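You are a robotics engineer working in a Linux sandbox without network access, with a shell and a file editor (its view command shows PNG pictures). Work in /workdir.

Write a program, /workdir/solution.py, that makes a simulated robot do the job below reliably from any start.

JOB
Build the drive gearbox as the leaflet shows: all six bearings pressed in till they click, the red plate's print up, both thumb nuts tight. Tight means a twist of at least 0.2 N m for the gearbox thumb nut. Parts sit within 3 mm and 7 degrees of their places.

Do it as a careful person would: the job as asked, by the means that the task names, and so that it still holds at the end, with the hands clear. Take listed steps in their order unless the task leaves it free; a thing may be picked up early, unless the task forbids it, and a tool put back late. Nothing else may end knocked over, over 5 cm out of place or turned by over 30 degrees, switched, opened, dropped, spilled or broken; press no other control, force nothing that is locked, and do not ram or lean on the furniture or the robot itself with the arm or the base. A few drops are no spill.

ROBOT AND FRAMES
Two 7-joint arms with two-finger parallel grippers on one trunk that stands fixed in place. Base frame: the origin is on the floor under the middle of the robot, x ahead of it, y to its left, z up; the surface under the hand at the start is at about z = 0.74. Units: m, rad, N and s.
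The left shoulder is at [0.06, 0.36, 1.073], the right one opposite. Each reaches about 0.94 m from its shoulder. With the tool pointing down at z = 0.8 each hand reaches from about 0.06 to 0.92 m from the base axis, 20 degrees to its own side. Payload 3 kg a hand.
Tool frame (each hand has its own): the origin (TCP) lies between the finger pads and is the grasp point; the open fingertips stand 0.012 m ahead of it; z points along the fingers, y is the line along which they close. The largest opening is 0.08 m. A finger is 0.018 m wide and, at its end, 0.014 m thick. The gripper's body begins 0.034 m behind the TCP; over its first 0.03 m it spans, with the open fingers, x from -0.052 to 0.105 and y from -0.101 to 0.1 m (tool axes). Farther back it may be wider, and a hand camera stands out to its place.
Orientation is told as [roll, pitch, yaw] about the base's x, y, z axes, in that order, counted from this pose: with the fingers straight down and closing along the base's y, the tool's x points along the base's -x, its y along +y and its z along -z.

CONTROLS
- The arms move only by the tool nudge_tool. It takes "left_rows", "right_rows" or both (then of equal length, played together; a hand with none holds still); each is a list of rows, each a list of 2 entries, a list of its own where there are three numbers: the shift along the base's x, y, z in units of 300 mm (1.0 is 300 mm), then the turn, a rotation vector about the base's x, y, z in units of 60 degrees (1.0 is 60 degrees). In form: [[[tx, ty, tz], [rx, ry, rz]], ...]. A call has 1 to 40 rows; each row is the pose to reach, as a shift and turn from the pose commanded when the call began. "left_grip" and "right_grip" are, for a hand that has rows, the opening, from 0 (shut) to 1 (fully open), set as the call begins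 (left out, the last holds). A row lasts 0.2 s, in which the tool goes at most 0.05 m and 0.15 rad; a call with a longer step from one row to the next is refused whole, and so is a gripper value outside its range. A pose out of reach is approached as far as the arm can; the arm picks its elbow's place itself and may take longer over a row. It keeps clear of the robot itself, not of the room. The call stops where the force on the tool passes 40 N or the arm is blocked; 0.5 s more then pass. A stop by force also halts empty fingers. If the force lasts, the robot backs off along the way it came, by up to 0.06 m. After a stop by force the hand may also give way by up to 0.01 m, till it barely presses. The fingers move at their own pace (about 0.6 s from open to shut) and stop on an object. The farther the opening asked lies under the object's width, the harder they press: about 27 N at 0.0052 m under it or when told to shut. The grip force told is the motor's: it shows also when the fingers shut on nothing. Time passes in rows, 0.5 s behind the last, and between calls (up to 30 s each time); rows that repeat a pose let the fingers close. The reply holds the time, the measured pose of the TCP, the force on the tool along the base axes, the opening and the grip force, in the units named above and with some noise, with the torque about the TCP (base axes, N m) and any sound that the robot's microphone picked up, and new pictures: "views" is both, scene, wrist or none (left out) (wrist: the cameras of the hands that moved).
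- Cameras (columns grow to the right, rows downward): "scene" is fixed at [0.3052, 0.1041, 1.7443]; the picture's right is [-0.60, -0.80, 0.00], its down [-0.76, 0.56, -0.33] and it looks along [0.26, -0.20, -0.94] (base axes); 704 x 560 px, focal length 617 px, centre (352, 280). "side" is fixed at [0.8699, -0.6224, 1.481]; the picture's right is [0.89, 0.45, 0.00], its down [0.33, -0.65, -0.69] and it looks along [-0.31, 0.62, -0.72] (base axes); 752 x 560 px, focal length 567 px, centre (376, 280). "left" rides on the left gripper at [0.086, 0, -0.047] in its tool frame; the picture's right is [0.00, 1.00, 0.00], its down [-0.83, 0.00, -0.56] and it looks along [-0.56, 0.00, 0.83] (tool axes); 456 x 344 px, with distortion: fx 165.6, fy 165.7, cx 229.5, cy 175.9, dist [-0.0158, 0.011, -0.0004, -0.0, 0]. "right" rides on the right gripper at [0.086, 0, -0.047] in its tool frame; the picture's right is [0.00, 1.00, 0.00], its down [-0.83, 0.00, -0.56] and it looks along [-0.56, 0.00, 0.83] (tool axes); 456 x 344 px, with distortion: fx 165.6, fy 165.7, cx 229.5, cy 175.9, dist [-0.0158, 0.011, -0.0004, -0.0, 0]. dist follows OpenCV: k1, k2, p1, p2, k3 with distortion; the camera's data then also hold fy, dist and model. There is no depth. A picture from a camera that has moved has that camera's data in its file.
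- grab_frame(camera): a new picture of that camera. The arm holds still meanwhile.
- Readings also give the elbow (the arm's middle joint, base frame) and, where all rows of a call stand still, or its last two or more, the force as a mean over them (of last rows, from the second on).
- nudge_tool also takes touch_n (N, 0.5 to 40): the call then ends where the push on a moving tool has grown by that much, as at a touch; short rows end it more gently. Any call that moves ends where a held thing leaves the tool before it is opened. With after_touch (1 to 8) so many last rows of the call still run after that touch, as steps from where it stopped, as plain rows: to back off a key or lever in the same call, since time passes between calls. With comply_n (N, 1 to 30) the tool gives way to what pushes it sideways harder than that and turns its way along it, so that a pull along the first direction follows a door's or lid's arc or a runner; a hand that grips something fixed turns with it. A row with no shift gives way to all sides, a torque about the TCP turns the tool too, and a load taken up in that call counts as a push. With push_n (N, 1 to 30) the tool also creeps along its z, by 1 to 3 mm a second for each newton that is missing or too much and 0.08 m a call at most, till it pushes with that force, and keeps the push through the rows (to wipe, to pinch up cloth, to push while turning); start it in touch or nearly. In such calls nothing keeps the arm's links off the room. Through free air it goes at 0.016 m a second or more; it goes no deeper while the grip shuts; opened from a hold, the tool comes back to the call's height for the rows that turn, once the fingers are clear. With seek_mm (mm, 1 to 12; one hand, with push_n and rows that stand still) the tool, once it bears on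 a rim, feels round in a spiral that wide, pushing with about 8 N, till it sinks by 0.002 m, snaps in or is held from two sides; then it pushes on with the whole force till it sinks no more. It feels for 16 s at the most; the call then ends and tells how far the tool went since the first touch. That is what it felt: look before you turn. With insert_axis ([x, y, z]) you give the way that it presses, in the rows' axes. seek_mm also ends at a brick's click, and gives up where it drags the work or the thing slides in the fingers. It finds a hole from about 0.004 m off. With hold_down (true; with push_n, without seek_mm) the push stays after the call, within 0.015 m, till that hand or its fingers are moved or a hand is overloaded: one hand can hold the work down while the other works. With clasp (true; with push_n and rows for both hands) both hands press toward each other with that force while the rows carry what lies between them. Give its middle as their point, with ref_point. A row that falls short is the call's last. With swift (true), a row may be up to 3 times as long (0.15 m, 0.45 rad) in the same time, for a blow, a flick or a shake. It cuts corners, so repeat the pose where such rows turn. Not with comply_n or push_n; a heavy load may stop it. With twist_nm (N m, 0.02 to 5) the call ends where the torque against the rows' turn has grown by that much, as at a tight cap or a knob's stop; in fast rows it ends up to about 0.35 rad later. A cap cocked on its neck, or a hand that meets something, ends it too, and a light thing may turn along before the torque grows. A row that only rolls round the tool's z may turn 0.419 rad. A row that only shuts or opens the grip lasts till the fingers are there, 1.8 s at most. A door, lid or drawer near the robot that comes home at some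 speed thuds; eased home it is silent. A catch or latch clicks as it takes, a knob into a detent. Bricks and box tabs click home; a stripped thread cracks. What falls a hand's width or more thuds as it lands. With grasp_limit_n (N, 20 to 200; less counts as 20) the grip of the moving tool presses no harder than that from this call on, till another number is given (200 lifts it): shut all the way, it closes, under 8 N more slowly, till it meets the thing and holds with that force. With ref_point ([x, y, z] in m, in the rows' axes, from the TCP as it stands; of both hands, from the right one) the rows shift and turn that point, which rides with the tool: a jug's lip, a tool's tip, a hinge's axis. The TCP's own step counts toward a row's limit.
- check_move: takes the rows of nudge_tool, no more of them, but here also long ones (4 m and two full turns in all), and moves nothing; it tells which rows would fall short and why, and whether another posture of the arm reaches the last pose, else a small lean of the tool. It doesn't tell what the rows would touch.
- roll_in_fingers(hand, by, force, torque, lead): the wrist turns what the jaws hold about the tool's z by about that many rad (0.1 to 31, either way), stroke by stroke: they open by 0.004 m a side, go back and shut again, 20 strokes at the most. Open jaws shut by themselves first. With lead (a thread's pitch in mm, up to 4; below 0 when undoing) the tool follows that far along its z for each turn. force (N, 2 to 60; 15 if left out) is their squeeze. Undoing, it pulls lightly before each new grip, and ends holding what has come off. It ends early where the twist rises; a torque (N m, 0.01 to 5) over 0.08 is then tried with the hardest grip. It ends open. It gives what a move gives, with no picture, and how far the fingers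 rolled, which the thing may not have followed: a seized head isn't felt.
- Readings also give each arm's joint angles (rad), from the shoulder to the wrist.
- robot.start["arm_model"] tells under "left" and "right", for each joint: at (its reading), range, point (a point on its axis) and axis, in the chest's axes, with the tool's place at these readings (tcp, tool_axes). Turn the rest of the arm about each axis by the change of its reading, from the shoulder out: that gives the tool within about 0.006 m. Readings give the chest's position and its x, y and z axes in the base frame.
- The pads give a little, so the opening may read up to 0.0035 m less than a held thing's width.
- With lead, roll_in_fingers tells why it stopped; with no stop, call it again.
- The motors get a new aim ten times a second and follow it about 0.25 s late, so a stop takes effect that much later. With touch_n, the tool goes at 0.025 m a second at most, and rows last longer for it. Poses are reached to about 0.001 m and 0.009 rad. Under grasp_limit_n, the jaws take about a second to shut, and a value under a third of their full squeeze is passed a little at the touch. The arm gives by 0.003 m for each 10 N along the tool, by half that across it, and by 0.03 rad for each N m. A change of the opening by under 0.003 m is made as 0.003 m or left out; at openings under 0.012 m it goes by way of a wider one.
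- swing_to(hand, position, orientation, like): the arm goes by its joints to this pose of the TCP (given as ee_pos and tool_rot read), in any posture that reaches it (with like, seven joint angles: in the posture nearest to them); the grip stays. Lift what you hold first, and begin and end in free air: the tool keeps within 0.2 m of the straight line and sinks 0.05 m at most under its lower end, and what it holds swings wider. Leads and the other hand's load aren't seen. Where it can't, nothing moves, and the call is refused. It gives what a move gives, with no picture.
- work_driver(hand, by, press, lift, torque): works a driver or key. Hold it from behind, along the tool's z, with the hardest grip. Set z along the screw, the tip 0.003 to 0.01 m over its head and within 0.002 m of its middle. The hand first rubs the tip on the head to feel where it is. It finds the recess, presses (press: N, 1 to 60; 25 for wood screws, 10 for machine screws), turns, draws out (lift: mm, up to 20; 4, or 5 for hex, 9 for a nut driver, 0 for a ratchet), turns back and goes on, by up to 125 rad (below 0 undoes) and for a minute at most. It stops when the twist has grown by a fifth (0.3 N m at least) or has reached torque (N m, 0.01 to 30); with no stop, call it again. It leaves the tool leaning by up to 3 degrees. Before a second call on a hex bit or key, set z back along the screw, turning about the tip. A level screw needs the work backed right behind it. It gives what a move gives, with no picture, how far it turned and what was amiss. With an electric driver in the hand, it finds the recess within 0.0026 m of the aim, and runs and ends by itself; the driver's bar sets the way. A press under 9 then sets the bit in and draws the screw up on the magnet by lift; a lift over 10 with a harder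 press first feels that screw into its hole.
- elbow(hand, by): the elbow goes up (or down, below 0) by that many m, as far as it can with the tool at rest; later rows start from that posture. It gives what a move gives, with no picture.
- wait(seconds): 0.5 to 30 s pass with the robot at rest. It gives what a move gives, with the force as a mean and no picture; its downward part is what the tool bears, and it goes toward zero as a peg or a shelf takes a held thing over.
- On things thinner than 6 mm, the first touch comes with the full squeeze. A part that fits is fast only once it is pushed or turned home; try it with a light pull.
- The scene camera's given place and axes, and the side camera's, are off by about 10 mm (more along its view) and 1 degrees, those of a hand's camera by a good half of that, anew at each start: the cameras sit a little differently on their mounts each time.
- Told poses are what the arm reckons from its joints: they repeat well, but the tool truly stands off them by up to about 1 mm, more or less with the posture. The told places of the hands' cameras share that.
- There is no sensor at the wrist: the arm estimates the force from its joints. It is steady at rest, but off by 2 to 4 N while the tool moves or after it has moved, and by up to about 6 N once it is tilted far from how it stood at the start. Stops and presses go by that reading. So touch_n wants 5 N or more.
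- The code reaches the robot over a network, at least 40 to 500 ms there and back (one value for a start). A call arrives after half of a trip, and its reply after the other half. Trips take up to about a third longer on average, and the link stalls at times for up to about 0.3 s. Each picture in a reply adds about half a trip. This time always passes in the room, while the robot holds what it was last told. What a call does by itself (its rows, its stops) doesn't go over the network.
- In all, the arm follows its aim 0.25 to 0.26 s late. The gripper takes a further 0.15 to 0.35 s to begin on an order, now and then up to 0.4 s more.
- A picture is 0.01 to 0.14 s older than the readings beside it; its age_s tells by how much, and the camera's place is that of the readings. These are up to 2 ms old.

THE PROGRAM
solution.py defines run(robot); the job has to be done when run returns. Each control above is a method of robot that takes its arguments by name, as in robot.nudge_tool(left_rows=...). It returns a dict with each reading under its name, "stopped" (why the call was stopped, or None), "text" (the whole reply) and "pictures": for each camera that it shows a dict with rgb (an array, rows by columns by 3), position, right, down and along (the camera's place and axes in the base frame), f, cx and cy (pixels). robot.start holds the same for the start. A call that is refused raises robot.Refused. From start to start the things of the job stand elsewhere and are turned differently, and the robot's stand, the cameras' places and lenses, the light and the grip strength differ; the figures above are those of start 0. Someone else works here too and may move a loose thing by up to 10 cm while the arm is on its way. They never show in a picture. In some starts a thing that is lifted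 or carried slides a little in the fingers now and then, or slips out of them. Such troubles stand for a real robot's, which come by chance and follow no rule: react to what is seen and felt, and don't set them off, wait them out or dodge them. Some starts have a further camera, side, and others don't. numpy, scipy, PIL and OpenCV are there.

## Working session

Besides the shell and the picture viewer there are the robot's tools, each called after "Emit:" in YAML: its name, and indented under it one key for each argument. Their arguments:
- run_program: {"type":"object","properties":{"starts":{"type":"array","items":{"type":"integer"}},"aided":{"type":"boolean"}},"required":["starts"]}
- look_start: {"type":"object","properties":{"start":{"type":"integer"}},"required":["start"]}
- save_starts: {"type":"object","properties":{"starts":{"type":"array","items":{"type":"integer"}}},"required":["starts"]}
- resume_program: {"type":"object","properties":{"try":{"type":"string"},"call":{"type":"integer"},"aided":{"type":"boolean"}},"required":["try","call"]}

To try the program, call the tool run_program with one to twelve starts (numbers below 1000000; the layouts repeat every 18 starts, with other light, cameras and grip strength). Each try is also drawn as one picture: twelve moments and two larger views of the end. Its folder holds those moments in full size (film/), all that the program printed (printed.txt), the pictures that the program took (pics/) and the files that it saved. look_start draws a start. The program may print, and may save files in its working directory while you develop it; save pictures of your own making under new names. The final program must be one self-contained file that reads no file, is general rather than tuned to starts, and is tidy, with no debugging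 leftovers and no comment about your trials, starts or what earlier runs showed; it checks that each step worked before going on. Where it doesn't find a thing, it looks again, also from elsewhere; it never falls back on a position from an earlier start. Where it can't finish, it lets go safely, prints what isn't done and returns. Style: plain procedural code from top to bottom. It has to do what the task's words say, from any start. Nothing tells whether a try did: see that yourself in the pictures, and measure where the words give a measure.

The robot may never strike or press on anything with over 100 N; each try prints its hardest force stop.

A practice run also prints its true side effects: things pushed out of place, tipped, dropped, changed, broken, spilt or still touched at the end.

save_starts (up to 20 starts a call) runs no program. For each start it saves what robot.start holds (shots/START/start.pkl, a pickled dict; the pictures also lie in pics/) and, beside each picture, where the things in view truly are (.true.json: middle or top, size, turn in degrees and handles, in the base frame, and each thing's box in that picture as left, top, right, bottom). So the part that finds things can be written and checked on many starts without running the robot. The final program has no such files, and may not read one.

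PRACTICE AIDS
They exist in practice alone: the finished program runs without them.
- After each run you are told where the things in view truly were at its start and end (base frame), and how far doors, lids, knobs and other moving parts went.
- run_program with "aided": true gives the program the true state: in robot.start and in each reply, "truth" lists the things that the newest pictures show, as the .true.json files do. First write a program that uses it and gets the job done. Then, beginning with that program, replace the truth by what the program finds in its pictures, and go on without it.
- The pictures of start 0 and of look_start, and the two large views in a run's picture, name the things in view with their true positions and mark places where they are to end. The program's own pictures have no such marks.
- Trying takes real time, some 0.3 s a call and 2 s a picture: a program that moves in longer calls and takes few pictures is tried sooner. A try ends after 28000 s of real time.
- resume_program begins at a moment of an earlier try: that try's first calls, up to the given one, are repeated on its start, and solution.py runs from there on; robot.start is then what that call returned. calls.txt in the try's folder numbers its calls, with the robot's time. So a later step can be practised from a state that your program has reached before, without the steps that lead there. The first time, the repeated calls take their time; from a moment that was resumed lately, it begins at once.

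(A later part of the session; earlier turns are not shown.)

```bash
cd /workdir && cat src/d_survey.py src/e_plan.py
```

```text
# ---------------------------------------------------------------- finding the things

WORK_MIDDLE, WORK_HALF = (0.62, 0.02), (0.36, 0.52)
CELL = 2.5 * MM


def built_solids(job, kinds=KIT):
    """The base and those of its parts that are of these kinds, in the base's frame."""
    return np.vstack([KIT['base'].shape] + [shifted(KIT[done.kind].shape, done.at + [0, 0, done.seat])
                                            for done in job.done if done.kind in kinds])


def obstacles(job, without=None):
    """Points on the tops of all that stands on the table."""
    base = [*job.base[:2], TABLE, job.base[3]]
    loose = [placed(tops(KIT[part.kind].shape), part.pose) for part in job.parts if part is not without]
    return np.vstack([job.clutter, *job.blocked, placed(tops(built_solids(job)), base), *loose])


def lacking(job, kind):
    """How many parts of this kind are still needed and not in sight or in the hand."""
    have = job.parts + ([job.held] if job.held else [])
    return sum(s.kind == kind for s in LEAFLET[len(job.done):]) - sum(part.kind == kind for part in have)


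def scan(view, kinds, middle, half):
    """The places in a picture that look like upright parts of these kinds."""
    found, tile = [], max(0.025, 0.08 * (view.eye[2] - TABLE))
    for x in middle[0] + np.arange(tile - half[0], half[0], 2 * tile):
        for y in middle[1] + np.arange(tile - half[1], half[1], 2 * tile):
            for kind in kinds:
                foot = RACK if kind == 'long shaft' else TABLE
                score, xs, ys = match_part(view, kind, (x, y), tile + 3 * MM, foot, 1.25 * MM)
                peaks = (score == cv2.dilate(score, np.ones((11, 11)))) & (score > 0.2)
                found += [SimpleNamespace(kind=kind, pose=np.array([xs[i], ys[j], foot, 0]), score=score[i, j])
                          for i, j in np.argwhere(peaks[1:-1, 1:-1]) + 1]
    return found


def adopt(job, candidates):
    """Takes the likeliest candidates for the parts that are lacking."""
    for part in candidates:
        part.score += sum(weight for kind, pose, weight in job.verdicts
                          if kind == part.kind and np.hypot(*(part.pose - pose)[:2]) < 0.012)
    for part in sorted(candidates, key=lambda part: -part.score):
        place, margin = part.pose[:3], KIT[part.kind].radius - 3 * MM
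        taken = any(covers(KIT[other.kind].shape, other.pose, place, margin) for other in job.parts)
        on_base = covers(KIT['base'].shape, job.base, place, margin)
        if lacking(job, part.kind) > 0 and part.score > 0.25 and not (taken or on_base):
            job.parts.append(part)


def large_things(view, maps, cells):
    """Masks of what is larger than any small part, and of the wooden rack."""
    labels, _ = ndimage.label(maps['thing'] > 0.4)
    spans = [max(side.stop - side.start for side in box) for box in ndimage.find_objects(labels)]
    large = np.array([0, *spans])[labels] * CELL > 0.07
    wood = maps['seen'] & (maps['thing'] < 0.2) & ~ndimage.binary_dilation(large, iterations=3)
    warmth = np.where(wood, maps['warmth'], 0)
    warmth = np.clip(warmth - ndimage.median_filter(warmth, (1, 61)), 0, 0.1)
    outline = shape([0, 0, 68, 15, 4, 0, 29])[0]
    (i, j), angle, score = match_outline(warmth, CELL, outline)
    middle = cells[i, j] + (view.eye - cells[i, j]) * 0.02 / (view.eye[2] - TABLE)
    x, y, _ = np.moveaxis((cells - middle) @ about_z(angle), -1, 0)
    return large, (outside(outline, x, y) < 2 * MM) & (score > 0.03)


def cell_of(cells, points):
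    index = np.round((np.asarray(points)[..., :2] - cells[0, 0, :2]) / CELL).astype(int)
    return tuple(np.moveaxis(np.clip(index, 0, np.array(cells.shape[:2]) - 1), -1, 0))


def find_clutter(job, view, cells, large, rack, maps):
    """Points on the tops of the things that are not known parts of the kit."""
    stand, unseen = np.zeros(large.shape, bool), ~maps['seen']
    small, _ = ndimage.label(ndimage.binary_opening((maps['thing'] > 0.5) & ~large, np.ones((3, 3))))
    for thing in [SimpleNamespace(kind='base', pose=job.base), *job.parts]:
        seen_at = cells + (view.eye - cells) * min(KIT[thing.kind].height, 0.03) / (view.eye[2] - TABLE)
        margin = {'base': 0.022, 'plate': 0.012}.get(thing.kind, 0.004)
        own = covers(KIT[thing.kind].shape, thing.pose, seen_at, margin)
        large = large & ~own
        small[np.isin(small, small[own])] = 0
        stand |= own & (thing.kind == 'plate' and thing.pose[2] > TABLE + 7 * MM)
    large = ndimage.binary_closing(large, np.ones((3, 3))) | large
    off_table = large & (cells[..., 0] < 0.34)
    sheet = large & ~off_table & ndimage.maximum_filter(ndimage.uniform_filter(1.0 * (large | unseen), 55) > 0.9, 75)
    box = ndimage.binary_erosion(large, iterations=7)
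    low = np.select([off_table, box, sheet, large, rack, stand, small > 0, unseen],
                    [0, 0.052, 0.02, 0.012, 0.029, 0.013, 0.014, 0], -1)

    # The largest things are taken to lean back from their near edge, as the leaflet does.
    run = np.zeros(large.shape)
    for row in range(1, len(run)):
        run[row] = (ndimage.maximum_filter1d(run[row - 1], 3) + CELL) * sheet[row]
    rays = view.eye - cells[sheet]
    high = cells[sheet] + rays * (1.73 * run[sheet] / (rays[:, 2] - 1.73 * rays[:, 0]))[:, None] + [0, 0, 0.012]
    flat = (cells + low[..., None] * [0, 0, 1])[::2, ::2][low[::2, ::2] >= 0]
    return np.vstack([flat, high[sheet[cell_of(cells, high)] & (high[:, 2] < 0.95)][::3]])


def find_gearbox(job, view, guess, within):
    """The pose of the base near the guess, going by the plate once that covers it; and its score."""
    plate = next((done for done in job.done if done.kind == 'plate'), None)
    if plate:
        pose, score = find_slab(view, 'plate', [*guess[:2], TABLE + plate.seat], within)
    else:
        pose, score = find_slab(view, 'base', [*guess[:2], TABLE], within, ('bronze',) * bool(job.done))
    if job.done and np.cos(pose[3] - job.base[3]) < 0:
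        pose[:3] = placed([2 * KIT['base'].shape[0, 0], 0, 0], pose)
        pose[3] += np.pi
    return at_height(pose, TABLE), score


def read_scene(job):
    """Finds the base, the loose parts and all else that stands in the way in the scene picture."""
    view = as_view(job.scene, job.errors['scene'])
    base, _ = find_gearbox(job, view, (0.55, -0.04), 0.33)
    if job.base is None or np.hypot(*(base - job.base)[:2]) > 0.01 or abs(np.sin(base[3] - job.base[3])) > 0.1:
        job.base, job.base_known = base, False
    job.parts = []
    if lacking(job, 'plate'):
        plate, score = find_slab(view, 'plate', [0.62, -0.04, STAND], 0.3)
        job.parts += [SimpleNamespace(kind='plate', pose=plate, score=score)] * (score > 0.5)

    maps = top_view(view, np.add(WORK_MIDDLE, (0.05, 0)), np.add(WORK_HALF, (0.12, 0.1)), TABLE, CELL)
    cells = np.stack(np.broadcast_arrays(maps['x'][:, None], maps['y'], TABLE), -1)
    large, rack = large_things(view, maps, cells)
    beside_large = ndimage.binary_dilation(large, iterations=4)
    candidates = scan(view, [kind for kind in KIT if kind != 'plate' and lacking(job, kind)], WORK_MIDDLE, WORK_HALF)
    for part in candidates:
        cell = cell_of(cells, part.pose)
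        part.score -= 0.3 * (beside_large[cell] and part.score < 0.8)
        part.score -= 0.25 * {'short shaft': rack[cell], 'long shaft': not rack[cell]}.get(part.kind, 0)
    adopt(job, candidates)
    job.clutter = find_clutter(job, view, cells, large, rack, maps)


def survey(job):
    park(job)
    job.scene = job.robot.grab_frame(camera='scene')['pictures']['scene']
    read_scene(job)


def search(job, kind):
    """Looks over the table with the hands' cameras till a part of this kind is found."""
    places = np.mgrid[0.38:0.9:0.24, -0.36:0.5:0.24].reshape(2, -1).T
    for x, y in sorted(places, key=lambda place: np.hypot(*(place - job.last_held[:2]))):
        hand = max(job.calibrated, key=lambda hand: spare_reach(hand, tool([x, y, 0.93], 0)) + 0.1 * (hand == job.busy))
        travel(job, hand, tool([min(x - 0.03, 0.74), y, 0.93], 0))
        move(job, hand)
        adopt(job, [part for part in scan(hand_view(job, hand), [kind], (x, y), (0.14, 0.14)) if part.score > 0.4])
        if any(part.kind == kind for part in job.parts):
            return
    raise Setback(f'no {kind} is to be seen')


def camera_error(sightings, point, spread):
    """The camera's error and the point's x, y that best explain the (picture, pixel) sightings."""
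    def misses(guess):
        seen = [project(as_view(picture, guess[:6]), [*guess[6:], point[2]]) - pixel for picture, pixel in sightings]
        return np.r_[np.concatenate(seen) / 0.15, guess[:6] / spread]
    fit = least_squares(misses, np.r_[np.zeros(6), point[:2]], x_scale=0.01)
    return fit.x[:6], np.array([*fit.x[6:], point[2]]), abs(fit.fun[:-6]).max() * 0.15


def calibrate(job, hand):
    """Learns how the hand's camera sits, by looking at one bearing from several sides."""
    def awkwardness(part):
        pose = tool([*part.pose[:2], 0.83], 0)
        others = obstacles(job, part)
        distance = np.hypot(*(others[:, :2] - pose[:2]).T)
        return (max(0.08 - spare_reach(hand, pose), 0) * 100 + (distance[others[:, 2] > 0.82].min(initial=1) < 0.19) * 5
                + max(0.04 - distance.min(), 0) * 100 + (part.kind != 'bearing') * 2 - 5 * part.score
                - spare_reach(hand, pose))

    part = min((part for part in job.parts if part.kind in ('bearing', 'spacer', 'nut')), key=awkwardness)
    lift = np.array([0, 0, KIT[part.kind].height])
    spread = np.array([0.006, 0.006, 0.012, 0.012, 0.012, 0.012])
    top, sightings, middle = part.pose[:3] + lift, [], part.pose[:3]
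    yaws = yaws_at(hand, top, 25)[::-SIDES[hand]]
    job.errors[hand] = np.zeros(6)
    for turn, ahead, aside, z in ((5, 0, 0, 0.92), (4, 0.04, 0, 0.83), (8, 0, 0.07, 0.83), (8, 0, -0.07, 0.83),
                                  (8, 0, 0, 0.83), (15, 0, 0, 0.83), (21, 0, 0, 0.83)):
        travel(job, hand, tool(placed([ahead, aside, 0], [*top[:2], z, yaws[turn]]), yaws[turn]), opening=0.06)
        view = hand_view(job, hand)
        pose, score = find_part(view, part.kind, top - lift, 0.012 if sightings else 0.03)
        if score < 0.62:
            raise Setback(f'no {part.kind} where the scene camera saw one')
        sightings.append((view.picture, project(view, pose[:3] + lift)))
        job.errors[hand], top, worst = camera_error(sightings, top, spread)
    for _ in range(2):
        views = [as_view(picture, job.errors[hand]) for picture, _ in sightings]
        poses = [align(view, KIT[part.kind].shape, [*top - lift, 0], [2 * MM, 2 * MM, 0, 0])[0] for view in views]
        sightings = [(view.picture, project(view, pose[:3] + lift)) for view, pose in zip(views, poses)]
        job.errors[hand], top, worst = camera_error(sightings, top, spread)
    if worst > 0.9:
        job.verdicts.append((part.kind, part.pose, -0.2))
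        raise Setback(f"the views of the {hand} hand's camera disagree")
    job.landmarks.append((project(as_view(job.scene, job.errors['scene']), middle + lift), top))
    job.calibrated.add(hand)


def fit_base(job, view, spread=7 * MM):
    """Measures the base anew in a hand's picture; returns whether it was there."""
    hiding = built_solids(job)
    if job.held:
        pose = held_pose(job, where(job, job.busy))
        inside = (pose[:3] - job.base[:3]) @ about_z(job.base[3])
        hiding = np.vstack([hiding, shifted(job.held.shape, inside)])
    hiding = hiding + [0, 0, 0, 0, 0.4 * MM, 0, 0]
    crisp = built_solids(job, ('bearing', 'plate'))
    pose, _ = align(view, crisp, [*job.base[:2], TABLE, job.base[3]], [spread, spread, 0, spread / 0.15], hiding)
    pose, contrast = align(view, crisp, pose, [1.5 * MM, 1.5 * MM, 2 * MM, 0.01], hiding)
    if contrast > 0.1:
        job.base = pose
    return contrast > 0.1


def find_base(job):
    """Looks at the whole base from near by, to learn its place and which end is which."""
    hand = max(job.calibrated, key=lambda hand: spare_reach(hand, tool(job.base, 0)) + 0.1 * (hand == job.busy))
    yaw = min(yaws_at(hand, job.base), key=lambda yaw: abs(np.cos(yaw - job.base[3])) + 0.1 * abs(yaw))
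    travel(job, hand, tool(placed([0.02, 0, 0.13], [*job.base[:3], yaw]), yaw))
    view = hand_view(job, hand)
    job.base, score = find_gearbox(job, view, job.base, 0.03)
    job.base_known = score > 0.4 and fit_base(job, view)
    if not job.base_known:
        raise Setback('no base where the scene camera saw it')


def get_bearings(job):
    """Calibrates the hands' cameras, and corrects the scene camera by what they measure."""
    for hand in SIDES:
        if hand not in job.calibrated:
            calibrate(job, hand)
    scene, rough = as_view(job.scene, job.errors['scene']), job.base
    find_base(job)
    ends = np.array([[-0.0877, 0, 0.014], [0.0923, 0, 0.014]])
    seen = project(scene, placed(ends[::1 if np.cos(rough[3] - job.base[3]) > 0 else -1], rough))
    pixels, points = map(np.array, zip(*job.landmarks, *zip(seen, placed(ends, job.base))))
    job.errors['scene'] = least_squares(
        lambda error: np.r_[(project(as_view(job.scene, error), points) - pixels).ravel(), error / 0.015],
        np.zeros(6), x_scale=0.01, loss='soft_l1').x
    read_scene(job)


# ---------------------------------------------------------------- choosing a grasp
# A grasp has a part, a hand, the tool's pose, and the part's offset from the TCP.

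SWEEP = np.radians(33)   # how far a gear is turned either way to find the hexagon


def crowding(room):
    """What it costs to have so little room round the hand."""
    return (max(14 * MM - room, 0) / (5 * MM)) ** 2


def grasps(job, part, hand, pitches=(0.0,)):
    """The ways in which the hand can take the part, each with its cost."""
    kit, points = KIT[part.kind], obstacles(job, part)
    yaws = yaws_at(hand, part.pose)
    if part.kind == 'plate':
        across = part.pose[3] + np.pi / 2 + np.pi * np.arange(-3, 3)
        yaws = across[(across > yaws[0]) & (across < yaws[-1])]
    for pitch in pitches:
        slant = abs(np.sin(pitch))
        rise = max(kit.hold - 12 * MM * slant, TABLE - part.pose[2] + TIPS * np.cos(pitch) + 9 * MM * slant + 1.5 * MM)
        for yaw in yaws:
            offset = np.array([-7.5 * MM * np.sin(pitch), 0, -rise, part.pose[3] - yaw])
            if part.kind == 'plate':
                offset[:2] += (about_z(offset[3]) @ [-SPOTS['IN'][0] / 2 * MM, 0, 0])[:2]
            pose = tool_for(offset, part.pose, pitch)
            spare = spare_reach(hand, pose)
            if spare < 0:
                continue
            lowest = pose[2] + min(45 * MM * np.cos(pitch) + x * MM * np.sin(pitch) for x in (-52, 105))
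            above = points[points[:, 2] > max(part.pose[2], pose[2] - TIPS - 4 * MM)]
            room = min(clearance(above, pose, kit.width + 10 * MM), lowest - TABLE)
            if room > -4 * MM:
                turn = abs(yaw - job.aim[hand][3])
                cost = crowding(room) + 0.15 * turn + 4 * abs(pitch) + 40 * max(0.025 - spare, 0) + (hand != job.busy)
                yield SimpleNamespace(part=part, hand=hand, pose=pose, offset=offset, cost=cost)


def spot_of(job, step, height):
    """The pose of the step's part when its foot is at this height over its place."""
    return np.r_[placed(step.at, job.base)[:2], TABLE + height, job.base[3]]


def is_hexagonal(kind):
    return 'gear' in kind or kind == 'spacer'


def approaches(job, step, hand):
    """The yaws at which the hand can put the step's part in its place, each with its cost."""
    kit, points = KIT[step.kind], obstacles(job)
    target = spot_of(job, step, step.release + kit.hold)
    if step.kind == 'plate':
        target[:2] = placed([SPOTS['IN'][0] / 2 * MM, 0, 0], job.base)[:2]
    spare = spare_reach(hand, tool(target, 0))
    least, greatest = yaws_at(hand, target, 2)
    points = points[points[:, 2] > target[2] - TIPS]
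    sweep = SWEEP if is_hexagonal(step.kind) else 0
    resting = at_height(target, TABLE + SHOULDER + kit.hold - 3 * MM)
    for yaw in job.base[3] + np.radians(np.arange(-450, 540, 180 if step.kind == 'plate' else 15)):
        if spare < 0 or not least + sweep / 2 < yaw < greatest - sweep / 2:
            continue
        room = min([clearance(points, tool(target, yaw), kit.width + 9 * MM)]
                   + [clearance(points, tool(resting, yaw + turn), kit.width) for turn in (-sweep, sweep) if sweep])
        camera = placed([-0.086, 0, 0], tool(target, yaw))
        cost = crowding(room) + 10 * np.hypot(*(camera - job.base[:3])[:2]) + 60 * max(0.03 - spare, 0)
        if room > -2 * MM:
            yield yaw, cost


def choose(job, step):
    """The best grasp from which the step's part can go straight to its place, or None."""
    options = []
    for hand in job.calibrated:
        ways = list(approaches(job, step, hand))
        for part in [part for part in job.parts if part.kind == step.kind and ways]:
            for grasp in grasps(job, part, hand):
                for yaw, cost in ways:
                    if grasp.cost < 7 and (step.kind != 'plate' or np.cos(yaw + grasp.offset[3] - job.base[3]) > 0.999):
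                        options.append((grasp.cost + cost + 0.1 * abs(yaw - grasp.pose[3]), grasp, yaw))
    return min(options, key=lambda option: option[0])[1:] if options else None


def choose_fetch(job, step):
    """A grasp, leaning if need be, and a free place on the table from which the step is easy."""
    pitches = np.radians([0, -6, -11, -16, -20, 12, 18, 24, 30, 36])
    options = [grasp for part in job.parts if part.kind == step.kind
               for hand in job.calibrated for grasp in grasps(job, part, hand, pitches)]
    finishers = [(hand, yaw) for hand in job.calibrated for yaw, _ in approaches(job, step, hand)]
    if not options or not finishers:
        raise Setback(f'no hand can bring the {step.kind} to its place')
    grasp = min(options, key=lambda grasp: grasp.cost)
    return grasp, free_place(job, grasp, finishers)


def free_place(job, grasp, finishers):
    """Where to lay the grasp's part down: in the open, and easy to take for one of the finishers.

    A finisher is a hand with a yaw at which it can put the part in its place.
    """
    points = obstacles(job, grasp.part)
    tree, outline = cKDTree(points[:, :2]), tops(KIT[grasp.part.kind].shape)[::5]
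    options = []
    for x, y in np.mgrid[0.36:0.75:0.02, -0.28:0.32:0.02].reshape(2, -1).T:
        near = [hand for hand in SIDES if spare_reach(hand, tool([x, y, 0.76], 0)) > 0.04]
        leads = [yaw - job.base[3] - yaws_at(hand, np.array([x, y]), 2).mean() for hand, yaw in finishers if hand in near]
        if not leads or tree.query([x, y])[0] < 0.04:
            continue
        for yaw in yaws_at(grasp.hand, np.array([x, y]), 9):
            place = np.array([x, y, TABLE, yaw + grasp.offset[3]])
            if grasp.part.kind == 'plate' and min(abs(wrapped(place[3] + lead)) for lead in leads) > 2:
                continue
            pose = tool_for(grasp.offset, place, grasp.pose[4])
            gap = tree.query(placed(outline, place)[:, :2])[0].min()
            if spare_reach(grasp.hand, pose) > 0.02 and gap > 0.015:
                cost = (crowding(clearance(points, pose, KIT[grasp.part.kind].width + 10 * MM))
                        + 60 * max(0.05 - gap, 0) + 3 * np.hypot(*(place - grasp.part.pose)[:2])
                        + 0.2 * abs(yaw - grasp.pose[3]))
                options.append((cost, place))
    if not options:
        raise Setback('no free place on the table')
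    return min(options, key=lambda option: option[0])[1]
```

```bash
cd /workdir && cat src/f_handle.py src/g_run.py dev/wrap.py
```

```text
# ---------------------------------------------------------------- handling the parts

FREE_TURNS = 5.6 * 2 * np.pi   # how far a nut runs before it comes near the plate
SEARCH = [(0, 0)] + [(radius * MM * np.cos(angle), radius * MM * np.sin(angle))
                     for radius, first in ((1.0, 0), (1.8, 30)) for angle in np.radians(first + np.array([0, 180, 60, 240, 120, 300]))]


def look_at(job, grasp):
    """Measures a loose part from above, with the hand ready to take it."""
    part, hand = grasp.part, grasp.hand
    kit = KIT[part.kind]
    travel(job, hand, at_height(grasp.pose, max(0.83, part.pose[2] + kit.height + 0.047)), kit.width + 10 * MM)
    move(job, hand)
    view = hand_view(job, hand)
    if part.kind == 'plate':
        pose, score = find_slab(view, 'plate', part.pose, 0.02)
        pose, contrast = align(view, kit.shape, pose, [6 * MM, 6 * MM, 8 * MM, 0.01])
        pose[3] = part.pose[3] + wrapped(pose[3] - part.pose[3])
        score, kind = min(score + 0.1, 6 * contrast), 'plate'
    else:
        guesses = {part.kind: part.pose}
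        if 'shaft' in part.kind:   # from afar the two kinds look alike
            guesses = {'short shaft': at_height(part.pose, TABLE), 'long shaft': at_height(part.pose, RACK), **guesses}
        pose, score, kind = max((find_part(view, kind, guess, 0.012) + (kind,) for kind, guess in guesses.items()),
                                key=lambda found: found[1])
    job.verdicts = [verdict for verdict in job.verdicts if verdict[2] < 0 or np.hypot(*(verdict[1] - part.pose)[:2]) > 0.012]
    if score > 0.62:
        job.verdicts.append((kind, pose, 1.0))
    if score <= 0.62 or kind != part.kind:
        job.verdicts.append((part.kind, part.pose, -0.35))
        raise Setback(f'no {part.kind} where it was seen')
    change = pose - part.pose
    part.pose, part.score = pose, 1.0
    return np.hypot(*change[:2]) < 6 * MM and abs(change[3]) < 0.1


def take(job, grasp):
    """Grips the part, which has just been looked at."""
    part, hand = grasp.part, grasp.hand
    kit = KIT[part.kind]
    pose = tool_for(grasp.offset, part.pose, grasp.pose[4])
    over = part.pose[2] + kit.height + TIPS + 8 * MM
    move(job, hand, (at_height(pose, job.aim[hand][2] - 5 * MM), CARRY), (at_height(pose, over), CARRY / 2))
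    settle(job, hand, at_height(pose, pose[2] + 3 * MM), MM, NEAR / 2)
    move(job, hand, (at_height(job.aim[hand], job.aim[hand][2] + pose[2] - where(job, hand)[2]), SLOW))
    width = set_fingers(job, hand, 0)
    if abs(width - kit.width) > 3 * MM:
        set_fingers(job, hand, kit.width + 10 * MM)
        raise Setback(f'the {part.kind} is not between the fingers')
    here = where(job, hand)
    offset = np.r_[(part.pose[:3] - here[:3]) @ about_z(here[3]), part.pose[3] - here[3]]
    offset[1] = grasp.offset[1]
    if part.kind == 'plate':   # the web between its holes centres the plate between the fingers
        offset[[0, 3]] = grasp.offset[[0, 3]]
    job.parts = [other for other in job.parts if other is not part]
    job.last_held = part.pose
    job.held = SimpleNamespace(kind=part.kind, offset=offset, shape=kit.shape, pitch=pose[4], width=width)


def check_grip(job):
    if abs(job.read[job.busy + '_grip_width'] - job.held.width) > 3.5 * MM:
        raise Setback(f'the {job.held.kind} slipped')


def let_go(job):
    """Opens the fingers a little, and rises clear."""
    hand, kit = job.busy, KIT[job.held.kind]
    here = where(job, hand)
    move(job, hand, (at_height(job.aim[hand], here[2]), NEAR), opening=kit.width + 9 * MM, rest=3)
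    job.held = None
    move(job, hand, (at_height(job.aim[hand], here[2] + max(kit.height + TIPS - kit.hold, 0) + 6 * MM), NEAR))


def put_down(job, place):
    """Lays the held part down on the table."""
    hand, kind = job.busy, job.held.kind
    pose = tool_for(job.held.offset, place, job.held.pitch)
    travel(job, hand, at_height(pose, pose[2] + 0.02))
    check_grip(job)
    if feel_down(job, hand, pose[2] - MM) > pose[2] + 5 * MM:
        job.blocked.append(placed(tops(job.held.shape), at_height(place, TABLE + 0.012)))
        raise Setback(f'something lies where the {kind} was to be laid')
    place = at_height(held_pose(job, where(job, hand)), TABLE)
    let_go(job)
    job.parts.append(SimpleNamespace(kind=kind, pose=place, score=1.0))


def fetch(job, step):
    """Brings a part that can't go straight to its place to where it can."""
    grasp, place = choose_fetch(job, step)
    if look_at(job, grasp):
        take(job, grasp)
        put_down(job, place)


def stand_off(job, step, yaw):
    """A pose beside the gearbox, with the held part over the table and its place in the camera's sight."""
    hand, points, options = job.busy, obstacles(job), []
    half_width = job.held.shape[0, 3] + job.held.shape[:, 4].max()
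    for side in (-1, 1):
        aside = about_z(job.base[3]) @ [0, side * (half_width + 0.046) - step.at[1], 0]
        place = np.r_[spot_of(job, step, step.entry + 5 * MM)[:3] + aside, yaw + job.held.offset[3]]
        low = tool_for(job.held.offset, place, 0)
        pose = lifted(job, low, points, job.held.width, 6 * MM)
        behind = -(aside @ about_z(yaw))[0] / np.linalg.norm(aside)
        options.append((np.hypot(*(pose - job.aim[hand])[:2]) + 3 * (pose[2] - low[2]) + max(behind - 0.3, 0)
                        + 20 * max(0.01 - spare_reach(hand, pose), 0), pose))
    return min(options, key=lambda option: option[0])[1]


def aim_at(job, step):
    """Looks at the gearbox past the held part, and returns the part's pose over its place."""
    hand = job.busy
    move(job, hand)
    check_grip(job)
    view = hand_view(job, hand)
    if not fit_base(job, view):
        job.base_known = False
        raise Setback('the base is not where it was')
    target = spot_of(job, step, step.entry)
    shaft = next((done for done in job.done if done.spot == step.spot and 'shaft' in done.kind), None)
    if shaft:
        foot = np.r_[placed(shaft.at + [0, 0, shaft.seat], job.base), 0]
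        tip, contrast = align(view, KIT[shaft.kind].shape[2:], foot, [1.5 * MM, 1.5 * MM, 0, 0])
        if contrast > 0.1 and np.hypot(*(tip - foot)[:2]) < 2 * MM:
            target[:2] = tip[:2]
    return target


def enter(job, step, target, yaw):
    """Gets the held part's foot past the rim or the tip at the entry of its place."""
    hand, offset = job.busy, job.held.offset
    twist = wrapped(target[3] - yaw - offset[3]) if step.kind == 'plate' else 0
    target = np.r_[target[:3], yaw + offset[3] + twist]
    pose = tool_for(offset, target, 0)
    depth = min(5.5 * MM, step.entry - step.release + 1.5 * MM)
    start, within = pose[2] + 4 * MM, (0.35 if 'stud' in step.spot or step.kind == 'plate' else 0.6) * MM
    entered = pose[2] - depth + (2.2 * MM if depth > 4 * MM else 5.5 * MM)
    travel(job, hand, at_height(pose, start + MM), margin=4 * MM)
    for shift in SEARCH if step.kind in ('bearing', 'plate') else SEARCH[:2]:
        settle(job, hand, at_height(pose, start) + np.r_[about_z(pose[3])[:2, :2] @ shift, 0, 0, 0, 0], within, NEAR / 2)
        z = feel_down(job, hand, pose[2] - depth)
        if z > entered and step.kind not in ('bearing', 'plate'):
            move(job, hand, push_n=6, seek_mm=4, rest=2)
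            job.aim[hand] = where(job, hand)
            z = job.aim[hand][2]
        check_grip(job)
        if z < entered:
            return True
        start = z + 2 * MM
        move(job, hand, (at_height(job.aim[hand], start), NEAR / 2))
    return False


def slide_home(job, step):
    """Lowers the entered part to where it is let go, turning it where a hexagon holds it up."""
    hand = job.busy
    lift = TABLE - job.held.offset[2]
    bottom = step.release - (1.5 * MM if step.release == step.seat else 0)
    yaw = job.aim[hand][3]
    for attempt in range(20):
        foot = feel_down(job, hand, lift + bottom) - lift
        check_grip(job)
        on_shoulder = is_hexagonal(step.kind) and foot > SHOULDER - 4 * MM
        if foot < step.release + 2.5 * MM or (attempt > 2 and not on_shoulder):
            break
        pose = tool([*job.aim[hand][:2], lift + foot - 2.5 * MM], yaw)
        if attempt < 3:
            turn = np.array([0, 0, 0, SWEEP if on_shoulder else 0.05, 0, 0])
            move(job, hand, *[(pose + way * turn, SLOW) for way in (0, 1, -1)], turn_rate=0.4)
            move(job, hand, (pose, SLOW))
        else:
            # The shaft turns along, so the gear is lifted off it for each small turn.
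            pose = at_height(job.aim[hand], lift + foot + 2 * MM)
            move(job, hand, (pose, NEAR / 2), (tool(pose, yaw + SWEEP * (attempt - 11) / 8), NEAR))
    return foot < max(step.release + 3 * MM, min(step.entry, SHOULDER if is_hexagonal(step.kind) else 1) - 4 * MM)


def press_bearing(job, step):
    """Presses the bearing that lies in its hole till it clicks."""
    hand = job.busy
    top = TABLE + step.seat + KIT['bearing'].height + TIPS
    pose = tool(spot_of(job, step, top - TABLE), job.aim[hand][3])
    move(job, hand, (at_height(pose, max(job.aim[hand][2], top + 12 * MM)), NEAR))
    set_fingers(job, hand, 0 if step.seat < 0.02 else 14 * MM)
    settle(job, hand, at_height(pose, top + 6 * MM), MM)
    z = feel_down(job, hand, top - 2 * MM)
    for depth in (8, 10, 11.5, 13):
        if 'snap' in job.heard or job.read[hand + '_contact_force'][2] > 32:
            break
        move(job, hand, (at_height(job.aim[hand], where(job, hand)[2] - depth * MM), SLOW), rest=2, touch_n=40)
    move(job, hand, (at_height(job.aim[hand], z + 5 * MM), NEAR / 2))
    return 'snap' in job.heard


def height_error(job, step, view):
    """How far over its seat the picture shows the step's part, or None if it shows none."""
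    others = shifted(built_solids(job), -step.at - [0, 0, step.seat])
    seat = np.r_[placed(step.at + [0, 0, step.seat], job.base), job.base[3]]
    pose, contrast = align(view, KIT[step.kind].shape, seat + [0, 0, 3 * MM, 0], [0, 0, 8 * MM, 0], others)
    return pose[2] - seat[2] if contrast > 0.03 else None


def install(job, step):
    """Does one step of the leaflet; returns whether the part is in its place."""
    choice = choose(job, step)
    if not choice:
        fetch(job, step)
        return False
    grasp, yaw = choice
    hand, kit = grasp.hand, KIT[step.kind]
    if not look_at(job, grasp):
        return False
    take(job, grasp)
    job.heard = ''
    for _ in range(2):
        travel(job, hand, stand_off(job, step, yaw))
        if enter(job, step, aim_at(job, step), yaw):
            break
    else:
        raise Setback(f'the {step.kind} does not go on at {step.spot}')
    if not slide_home(job, step):
        raise Setback(f'the {step.kind} does not slide home at {step.spot}')
    if step.kind == 'nut':
        job.turned = 0.0
        tighten(job, step)
    else:
        let_go(job)
    if step.kind == 'bearing' and not press_bearing(job, step):
        print('no click')
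    hover = tool(spot_of(job, step, max(step.entry + 0.047, 0.09)), yaw)
    move(job, hand, (at_height(job.aim[hand], hover[2]), CARRY / 2), (hover, CARRY / 2), rest=1)
    job.done.append(step)
    view = hand_view(job, hand)
    fit_base(job, view)
    job.done.pop()
    error = height_error(job, step, view)
    return True


def tighten(job, step):
    """Turns the nut down its stud stroke by stroke, and on till the fingers slip round it."""
    hand, width = job.busy, KIT['nut'].width
    axis, points = at_height(job.aim[hand], TABLE + step.seat + 19 * MM), obstacles(job)
    yaws = yaws_at(hand, axis, 49)
    nearest = abs(yaws - axis[3]).argmin()
    runs, _ = ndimage.label([k == nearest or clearance(points, tool(axis, yaw), width + 8 * MM) > MM
                             for k, yaw in enumerate(yaws)])
    least, greatest = yaws[runs == runs[nearest]][[0, -1]]
    job.held, idle, loaded = None, [], []

    def turn(by, speed):
        pose = job.aim[hand] - [0, 0, 2 * MM * (job.turned < 2 * np.pi), 0, 0, 0]
        move(job, hand, (pose, NEAR / 2), (pose - [0, 0, 0, by, 0, 0], NEAR), turn_rate=speed)
        if abs(job.read[hand + '_grip_width'] - width) > 3 * MM:
            raise Setback('the nut is not between the fingers')
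        job.turned += by
        return job.read[hand + '_wrist_torque'][2]

    def regrip(yaw):
        move(job, hand, (where(job, hand), NEAR), opening=width + 8 * MM, rest=2)
        idle.append(job.read[hand + '_wrist_torque'][2])
        move(job, hand, (tool(axis, job.aim[hand][3]), NEAR), (tool(axis, yaw), NEAR), turn_rate=2.0)
        move(job, hand, opening=0)

    while job.turned < FREE_TURNS - 0.01:
        idle.append(turn(np.clip(job.aim[hand][3] - least, 0, FREE_TURNS - job.turned), 2.0))
        regrip(greatest)
    for stroke in range(24):
        loaded += [turn(min(0.45, (greatest - least) / 2), 0.5) for _ in range(2)]
        if stroke > 6 and np.mean(loaded[-8:]) - np.mean(idle) > 0.11:
            break
        regrip(max(greatest - np.pi / 2 * (stroke % 2 == 0), min(least + 0.9, greatest)))
    else:
        raise Setback(f'the nut at {step.spot} does not get tight')
    move(job, hand, (where(job, hand), NEAR), opening=width + 8 * MM, rest=2)
    move(job, hand, (at_height(job.aim[hand], axis[2] + 12 * MM), NEAR))


# ---------------------------------------------------------------- the job

def recover(job):
    """After a setback: makes the hand safe, and looks at everything anew."""
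    hand = job.busy
    if job.held and abs(job.read[hand + '_grip_width'] - job.held.width) > 3.5 * MM:
        job.held = None
    if job.held:
        here = job.aim[hand]
        move(job, hand, (at_height(here, max(here[2], TABLE + 0.08 - job.held.offset[2])), NEAR / 2))
        part = SimpleNamespace(kind=job.held.kind, pose=held_pose(job, here))
        grasp = SimpleNamespace(part=part, hand=hand, pose=here, offset=job.held.offset)
        put_down(job, free_place(job, grasp, [(hand, yaw) for yaw in yaws_at(hand, job.base, 3)]))
    survey(job)


def advance(job):
    """Does the next thing that is due."""
    step = LEAFLET[len(job.done)]
    doubtful = [part for part in job.parts if part.score < 0.75]
    if not job.errors['scene'].any():
        get_bearings(job)
    elif not job.base_known:
        find_base(job)
    elif doubtful:
        ways = [grasp for hand in job.calibrated for grasp in grasps(job, doubtful[0], hand)]
        doubtful[0].score = 0.75
        if ways:
            look_at(job, min(ways, key=lambda grasp: grasp.cost))
    elif not any(part.kind == step.kind for part in job.parts):
        search(job, step.kind)
    elif install(job, step):
        job.done.append(step)


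def run(robot):
    job = SimpleNamespace(robot=robot, read=dict(robot.start), heard='', busy=None, held=None, base=None,
                          base_known=False, parts=[], verdicts=[], last_held=np.zeros(4), blocked=[], done=[], calibrated=set(), landmarks=[],
                          errors={'scene': np.zeros(6)}, aim={hand: np.zeros(6) for hand in SIDES})
    for hand in SIDES:
        job.aim[hand] = where(job, hand)
    for hand in SIDES:
        job.busy = hand
        park(job)
    survey(job)
    tries, upset = [0] * len(LEAFLET), False
    while len(job.done) < len(LEAFLET) and tries[len(job.done)] < 14:
        tries[len(job.done)] += 1
        try:
            if upset:
                recover(job)
            upset = False
            advance(job)
        except (Setback, robot.Refused) as setback:
            print(f'Step {len(job.done) + 1}: {setback}.')
            upset = True
    for _ in range(3):
        try:
            if job.held:
                recover(job)
            park(job)
        except (Setback, robot.Refused) as setback:
            print(f'While clearing the hands: {setback}.')
    for step in LEAFLET[len(job.done):]:
        print(f'Not done: {step.kind} at {step.spot}.')


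# ======== development logging (not part of the final program)
import pickle as _pk, functools as _ft, traceback as _tb, time as _tm
np.set_printoptions(precision=1, suppress=True, linewidth=200)
_out = open('out.txt', 'w'); _LOG = []; _D = SimpleNamespace(job=None, depth=0, truth=None, calls=0)
_print = print
def _t(): return _D.job.read['time'] if _D.job else 0
def _log(*a): _print('%6.1f' % _t(), '  ' * _D.depth, *a, file=_out, flush=True)
def print(*a): _print('%.0f' % _t(), *a); _log('PRINT', *a)
def _f(v):
    if isinstance(v, np.ndarray): return str(v * 1000) if v.size <= 8 else 'arr'
    if isinstance(v, (tuple, list)): return '(' + ' '.join(map(_f, v[:4])) + ')'
    if isinstance(v, (float, np.floating)): return '%.4g' % v
    if isinstance(v, SimpleNamespace):
        if hasattr(v, 'robot') or hasattr(v, 'picture'): return ''
        if hasattr(v, 'spot'): return v.kind + '@' + v.spot
        if hasattr(v, 'part'): return '%s/%s%s c%.1f' % (v.part.kind, v.hand, _f(v.pose), getattr(v, 'cost', 0))
        if hasattr(v, 'kind'): return v.kind
    return '' if callable(v) else str(v)[:60]
def _wrap(name, before):
    fn = globals().get(name)
    if fn is None: return
    @_ft.wraps(fn)
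    def w(*a, **k):
        if a and hasattr(a[0], 'robot'): _D.job = a[0]
        if before: _log('>', name, *[_f(x) for x in a if _f(x)]); _D.depth += 1
        try: r = fn(*a, **k)
        finally: _D.depth -= before
        if not before: _log('=', name, *[_f(x) for x in a if _f(x) not in ('', 'arr')], '->', _f(r))
        elif r is not None: _log('<', name, _f(r))
        j = _D.job
        if name == 'read_scene': _log('base', _f(j.base), '|', '; '.join('%s %.0f %.0f %.2f' % (p.kind, p.pose[0] * 1e3, p.pose[1] * 1e3, p.score) for p in j.parts))
        if name in ('calibrate', 'get_bearings'): _log('errors', {k: v * 1000 for k, v in j.errors.items()})
        if name == 'take': _log('offset', _f(j.held.offset), _f(j.held.width))
        if name == 'install' and r: _log('TRUTH', _truth(j, a[1]))
        if name == 'survey': _dump()
        return r
    globals()[name] = w
def _truth(j, s):
    p = placed(s.at, j.base)
    return [(t['name'], t['centre'], t['foot_top_z'], t['yaw'], t['tilt']) for t in _D.truth or [] if np.hypot(*(t['centre'][:2] - p[:2])) < 0.012 and t['name'].split()[-1] in s.kind]
_seen = set()
def _new(l):
    key = ''.join(c for c in l if not c.isdigit()); new = key not in _seen or l.startswith('heard'); _seen.add(key); return new
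_CAP = globals().get('_CAP', 1700)
def _dump(): _pk.dump(_LOG, open('log.pkl', 'wb'))
class _Robot:
    def __init__(s, r): s.r = r; s.start = r.start; s.Refused = r.Refused
    def __getattr__(s, n):
        def call(**k):
            if _t() > _CAP: raise RuntimeError('time cap')
            r = getattr(s.r, n)(**k); j = _D.job; _D.calls += 1
            if r.get('truth'): _D.truth = r['truth']
            if n == 'grab_frame':
                c = k['camera']; p = dict(r['pictures'][c]); p['rgb'] = cv2.imencode('.jpg', p['rgb'], [1, 98, cv2.IMWRITE_JPEG_SAMPLING_FACTOR, cv2.IMWRITE_JPEG_SAMPLING_FACTOR_444])[1]
                _LOG.append(dict(cam=c, pic=p, t=_t(), tag=_tb.extract_stack()[-3].name if c != 'scene' else 'scene', truth=r.get('truth'), err=j.errors.get(c), base=j.base, done=len(j.done),
                                 held=j.held and (j.held.kind, j.held.offset.copy()), tool=where(j, c) if c != 'scene' else None, w=j.read.get(c + '_grip_width'), parts=[(q.kind, q.pose.copy()) for q in j.parts]))
                _log('# picture', len(_LOG) - 1, c, 'call', _D.calls)
            elif n in ('nudge_tool', 'swing_to', 'wait', 'roll_in_fingers'):
                h = k.get('hand') or ('left' if 'left_rows' in k else 'right' if 'right_rows' in k else j.busy)
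                extra = [(l[:300] if _new(l) else l[:18]) for l in r['text'].split('\n') if not l.startswith(('left_', 'right_', 'chest', 'time:', 'left joints', 'right joints', 'stops so far'))]
                _log('.', h[0], len(k.get(h + '_rows', [])), {a: b for a, b in k.items() if a in ('touch_n', 'twist_nm', 'push_n')} or '', np.array(r[h + '_ee_pos']) * 1000, np.array(r[h + '_tool_rot']) * 1000,
                     'F', np.array(r[h + '_contact_force']), 'T%.2f w%.1f g%.0f' % (r[h + '_wrist_torque'][2], r[h + '_grip_width'] * 1000, r[h + '_gripper_force']), 'q', np.array(r[h + '_joint angles'])[[2, 4, 6]], extra or '')
            return r
        return call
for _n in 'search survey read_scene calibrate get_bearings find_base look_at take put_down fetch aim_at enter slide_home press_bearing install tighten recover let_go'.split(): _wrap(_n, 1)
for _n in 'find_part find_slab align height_error choose choose_fetch'.split(): _wrap(_n, 0)
_run = run
def run(robot):
    try: _run(_Robot(robot))
    except Exception: _log(_tb.format_exc()); _print(_tb.format_exc()[-120:])
    finally: _dump()
```

```bash
cd /workdir && cat dev/t19.py dev/lie.py dev/replay.py dev/ed.py dev/x3.py dev/x2.py; nproc; free -g | head -2
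```

```text
exec(open('/workdir/dev/lie.py').read())
ims=[]
for s in (201,204,205,206,207,208):
    L=getlog(f'022_start{s}'); lines=open(f'/workdir/runs/022_start{s}/out.txt').read().split('\n')
    for k,l in enumerate(lines):
        m=re.search(r'LOST (.*?) (stopped|no |the )',l)
        if not m: continue
        kind=m[1]; first=int(next(re.search(r'# picture (\d+)',x)[1] for x in lines[k:] if '# picture' in x))
        idx=[i for i in range(first+1,first+5) if i<len(L) and L[i]['cam']!='scene' and L[i]['tag']=='install' and L[i]['held'] is None and abs(L[i]['tool'][2]-.85)<.03]
        if len(idx)<3: print(s,kind,'few views'); continue
        if len(sys.argv)>1 and sys.argv[1] not in kind: continue
        views=[view_at(L,i) for i in idx]; l=L[idx[0]]; t0=time.time()
        c,R,sc=find_lie(views,kind,things_at(l),l['tool'],0.1,np.r_[l['base'][:2],TABLE+.01])
        t=truth_near([L[i] for i in idx],kind,c)
        print(s,first,kind,'%.2f'%sc,c*1e3,'tilt %.0f head %.0f'%(np.degrees(np.arccos(R[2,2])),np.degrees(np.arctan2(R[1,2],R[0,2]))),'|',t and ((np.array(t['centre'])-c)*1e3,t['tilt'],t['yaw']),'%.1fs'%(time.time()-t0),flush=True)
        if 'shaft' in kind or R[2,2]<.9: ims.append(np.hstack([overlay(v,kind,c,R) for v in (views*2)[:3]]))
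if ims: cv2.imwrite('/workdir/v/a.png',mont(ims,2,1))
exec(open('/workdir/dev/replay.py').read())
import re,time
def things_at(l):
    job=SimpleNamespace(done=list(LEAFLET[:l['done']]))
    return [(built_solids(job),np.array([*l['base'][:2],TABLE,l['base'][3]]))]+[(KIT[k].shape,p) for k,p in l['parts']]
def overlay(v,kind,c,R,half=40,sc=2.5):
    rims,flanks=edge_model(KIT[kind]); t=(v.eye-c)@R
    f=np.maximum(rims[:,2]@t,rims[:,3]@t)>0; ac=np.cross([0,0,1],t); ac/=np.linalg.norm(ac)
    px=project(v,c+np.vstack([rims[f,0],ac*flanks[:,:1]+flanks[:,1:]*[0,0,1]])@R.T); m=np.round(project(v,c)).astype(int).clip(-200,600)
    if kind=='plate': half,sc=half*3,sc/3
    im=cv2.copyMakeBorder(v.picture['rgb'],500,500,500,500,0)[m[1]+500-half:m[1]+500+half,m[0]+500-half:m[0]+500+half]
    im=cv2.resize(im,(int(2*half*sc),)*2,interpolation=cv2.INTER_CUBIC)[...,::-1].copy()
    for p in (px-m+half+.5)*sc-.5: cv2.circle(im,(int(round(p[0])),int(round(p[1]))),0,(0,255,255),-1)
    return im
def truth_near(ls,kind,c):
    ts=[t for l in ls for t in l['truth'] or [] if t['name'].split()[-1]==kind.split()[-1]]
    if not ts: return None
    t=min(ts,key=lambda t:np.linalg.norm(t['centre']-c)); return t
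# rebuild a job from a dev log at picture index i (for offline tests)
import sys,os; sys.path.insert(0,'/workdir/dev')
from pics import *
exec(''.join(open(f).read() for f in sorted(glob.glob('/workdir/src/*.py'))))
np.set_printoptions(precision=1,suppress=True,linewidth=200)
def getlog(run): return pickle.load(open(f'/workdir/runs/{run}/log.pkl','rb'))
def job_at(L,i):
    l=L[i]; errs={}
    for m in L[:i+1]:
        if m['err'] is not None: errs[m['cam']]=m['err']
    sc=[k for k in range(i+1) if L[k]['cam']=='scene'][-1]
    job=SimpleNamespace(busy=l['cam'] if l['cam']!='scene' else None,held=None,base=l['base'],base_known=True,parts=[],verdicts=[],last_held=np.zeros(4),blocked=[],done=list(LEAFLET[:l['done']]),calibrated={'left','right'},errors=errs,aim={h:np.zeros(6) for h in SIDES},scene=pic(L,sc))
    return job
def view_at(L,i):
    l=L[i]; v=as_view(pic(L,i),l['err'])
    if l['tool'] is not None:
        v.hand=hand_mask(v,l['tool'],l.get('w') or 0.0)
    return v
def draw(v,solids,pose,others=shape(),sc=4,half=45,centre=None):
    eye=(v.eye-pose[:3])@about_z(pose[3]); pts,_=contours(solids,eye); pts=pts[~hidden(pts,eye,np.vstack([solids,others]))]
    px=project(v,placed(pts,pose)); c=np.round(px.mean(0) if centre is None else centre).astype(int)
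    im=cv2.copyMakeBorder(v.picture['rgb'],300,300,300,300,0)[c[1]+300-half:c[1]+300+half,c[0]+300-half:c[0]+300+half]
    im=cv2.resize(im,None,fx=sc,fy=sc,interpolation=cv2.INTER_CUBIC)[...,::-1].copy()
    for p in (px-c+half+.5)*sc-.5: cv2.circle(im,(int(round(p[0])),int(round(p[1]))),0,(0,255,255),-1)
    return im
B,C,D,E_,F,G,A=['/workdir/src/'+n for n in ('b_vision.py','c_motion.py','d_survey.py','e_plan.py','f_handle.py','g_run.py','a_head.py')]
def _p(p): return p if p[0]=='/' else '/workdir/'+p
def sub(p,a,b):
    p=_p(p); s=open(p).read()
    if s.count(a)!=1: print('!! SUB FAILED',p,s.count(a),a[:80]); return
    open(p,'w').write(s.replace(a,b))
def repl(p,a,b,new):
    """replace from the start of text a up to (not including) text b; b=None: to the end"""
    p=_p(p); s=open(p).read()
    if s.count(a)!=1 or (b and b not in s[s.index(a)+1:]): print('!! REPL FAILED',p,s.count(a),a[:80]); return
    i=s.index(a); j=s.index(b,i+1) if b else len(s); open(p,'w').write(s[:i]+new+s[j:])
_SLIP = [[0.625, -0.249, 1.087], [0.616, -0.272, 1.027], [0.596, -0.223, 0.982], [0.514, -0.185, 1.029], [0.457, -0.282, 1.016], [0.632, -0.215, 1.027]]
_take = take
def take(job, grasp):
    _take(job, grasp); hand_view(job, grasp.hand)
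_install = install
def install(job, step):
    if not any(np.linalg.norm(np.subtract(job.robot.start['right_ee_pos'], s)) < 0.002 for s in _SLIP): return _install(job, step)
    rng = np.random.default_rng(0)
    order = ['short shaft', 'standoff', 'large bronze gear', 'long shaft', 'nut', 'short shaft', 'spacer', 'standoff', 'bearing', 'large black gear', 'small black gear', 'small bronze gear'] * 5
    for kind in order:
        if _t() > _XCAP: break
        options = [g for p in job.parts if p.kind == kind for h in SIDES for g in grasps(job, p, h) if spare_reach(h, tool(job.base, 0)) > 0.05]
        if not options: continue
        g = min(options, key=lambda g: g.cost); hand = g.hand
        if g.cost > 6: continue
        try:
            if not look_at(job, g): look_at(job, g)
            take(job, g)
            st = next(s for s in LEAFLET if s.kind == kind)
            lo, hi = yaws_at(hand, job.base, 2); yaw = np.clip(g.pose[3] + rng.uniform(-1, 1), lo + .2, hi - .2)
            travel(job, hand, stand_off(job, st, yaw)); move(job, hand); hand_view(job, hand)
            place = free_place(job, g, [(hand, y) for y in yaws_at(hand, job.base, 3)])
            pose = tool_for(job.held.offset, place, 0)
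            travel(job, hand, at_height(pose, pose[2] + 0.022)); move(job, hand); hand_view(job, hand)
            z = feel_down(job, hand, pose[2] - 4 * MM)
            _log('CARRIED', kind, 'dz %.1f' % ((z - pose[2]) * 1e3), 'F', job.read[hand + '_contact_force'], 'w %.1f' % ((job.read[hand + '_grip_width'] - job.held.width) * 1e3))
            place = at_height(held_pose(job, where(job, hand)), TABLE); let_go(job)
            job.parts.append(SimpleNamespace(kind=kind, pose=place, score=1.0))
        except Setback as e:
            here = where(job, hand); _log('LOST', kind, str(e)[:60], here * 1e3)
            job.parts = [p for p in job.parts if p is not g.part]
            if job.held and abs(job.read[hand + '_grip_width'] - job.held.width) < 3.5 * MM: set_fingers(job, hand, 0.07)
            job.held = None
            job.blocked.append(placed(tops(shape(disc(45, 0, 16))), at_height(here, TABLE)))
            try:
                hand_view(job, hand)
                move(job, hand, (at_height(job.aim[hand], 0.86), CARRY), opening=0.06)
                for y in yaws_at(hand, here, 9)[1::2]:
                    travel(job, hand, tool([*here[:2], 0.85], y)); move(job, hand); hand_view(job, hand)
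                park(job); job.robot.grab_frame(camera='scene'); _dump()
            except Setback as e: _log('again', e)
    park(job); job.robot.grab_frame(camera='scene')
    raise RuntimeError('end of experiment')
_XCAP = 1150

_CAP = 2100
_tighten = tighten
def tighten(job, step):
    _tighten(job, step)
    if step.spot != 'OUT stud' or _t() > 1500: return
    hand = job.busy; xy = job.aim[hand][:2].copy(); width = KIT['nut'].width
    greatest = job.aim[hand][3] + 0.9; least = yaws_at(hand, job.aim[hand], 2)[0]
    def at(z, yaw): return tool([*xy, z], yaw)
    def regrip(z, yaw, opening=width + 8 * MM):
        move(job, hand, (where(job, hand), NEAR), opening=width + 8 * MM, rest=2)
        move(job, hand, (at(max(z, job.aim[hand][2]), job.aim[hand][3]), NEAR), (at(z, yaw), NEAR), turn_rate=2.0)
    def steps(tag, n, by, rate=0.5):
        T, W = [], []
        for k in range(n):
            move(job, hand, (job.aim[hand] - [0, 0, 0, by, 0, 0], NEAR), turn_rate=rate); T.append(job.read[hand + '_wrist_torque'][2]); W.append(job.read[hand + '_grip_width'])
        _log('STEPS', tag, 'mean %.2f' % np.mean(T), [int(round(t * 100)) for t in T], [int(round(w * 1e4)) % 100 for w in W], 'z %.1f' % (where(job, hand)[2] * 1e3), 'Fz %.1f' % job.read[hand + '_contact_force'][2], 'g', job.read[hand + '_gripper_force'])
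    Z = 0.8085
    regrip(Z, greatest); steps('open', 8, 0.2)
    regrip(Z, greatest); move(job, hand, opening=0); steps('fine', 36, 0.04)
    regrip(Z, greatest); move(job, hand, opening=0); steps('normal', 8, 0.2)
    regrip(0.806, greatest); move(job, hand, opening=0); steps('deep', 8, 0.2)
    regrip(0.822, greatest); move(job, hand, opening=0.014, rest=2); z = feel_down(job, hand, 0.81)
    move(job, hand, (at(where(job, hand)[2] - 0.009, greatest), SLOW), rest=2); steps('top', 8, 0.2)
    move(job, hand, (at(0.83, job.aim[hand][3]), NEAR))
2
               total        used        free      shared  buff/cache   available
Mem:               3           0           3           0           0           3
```

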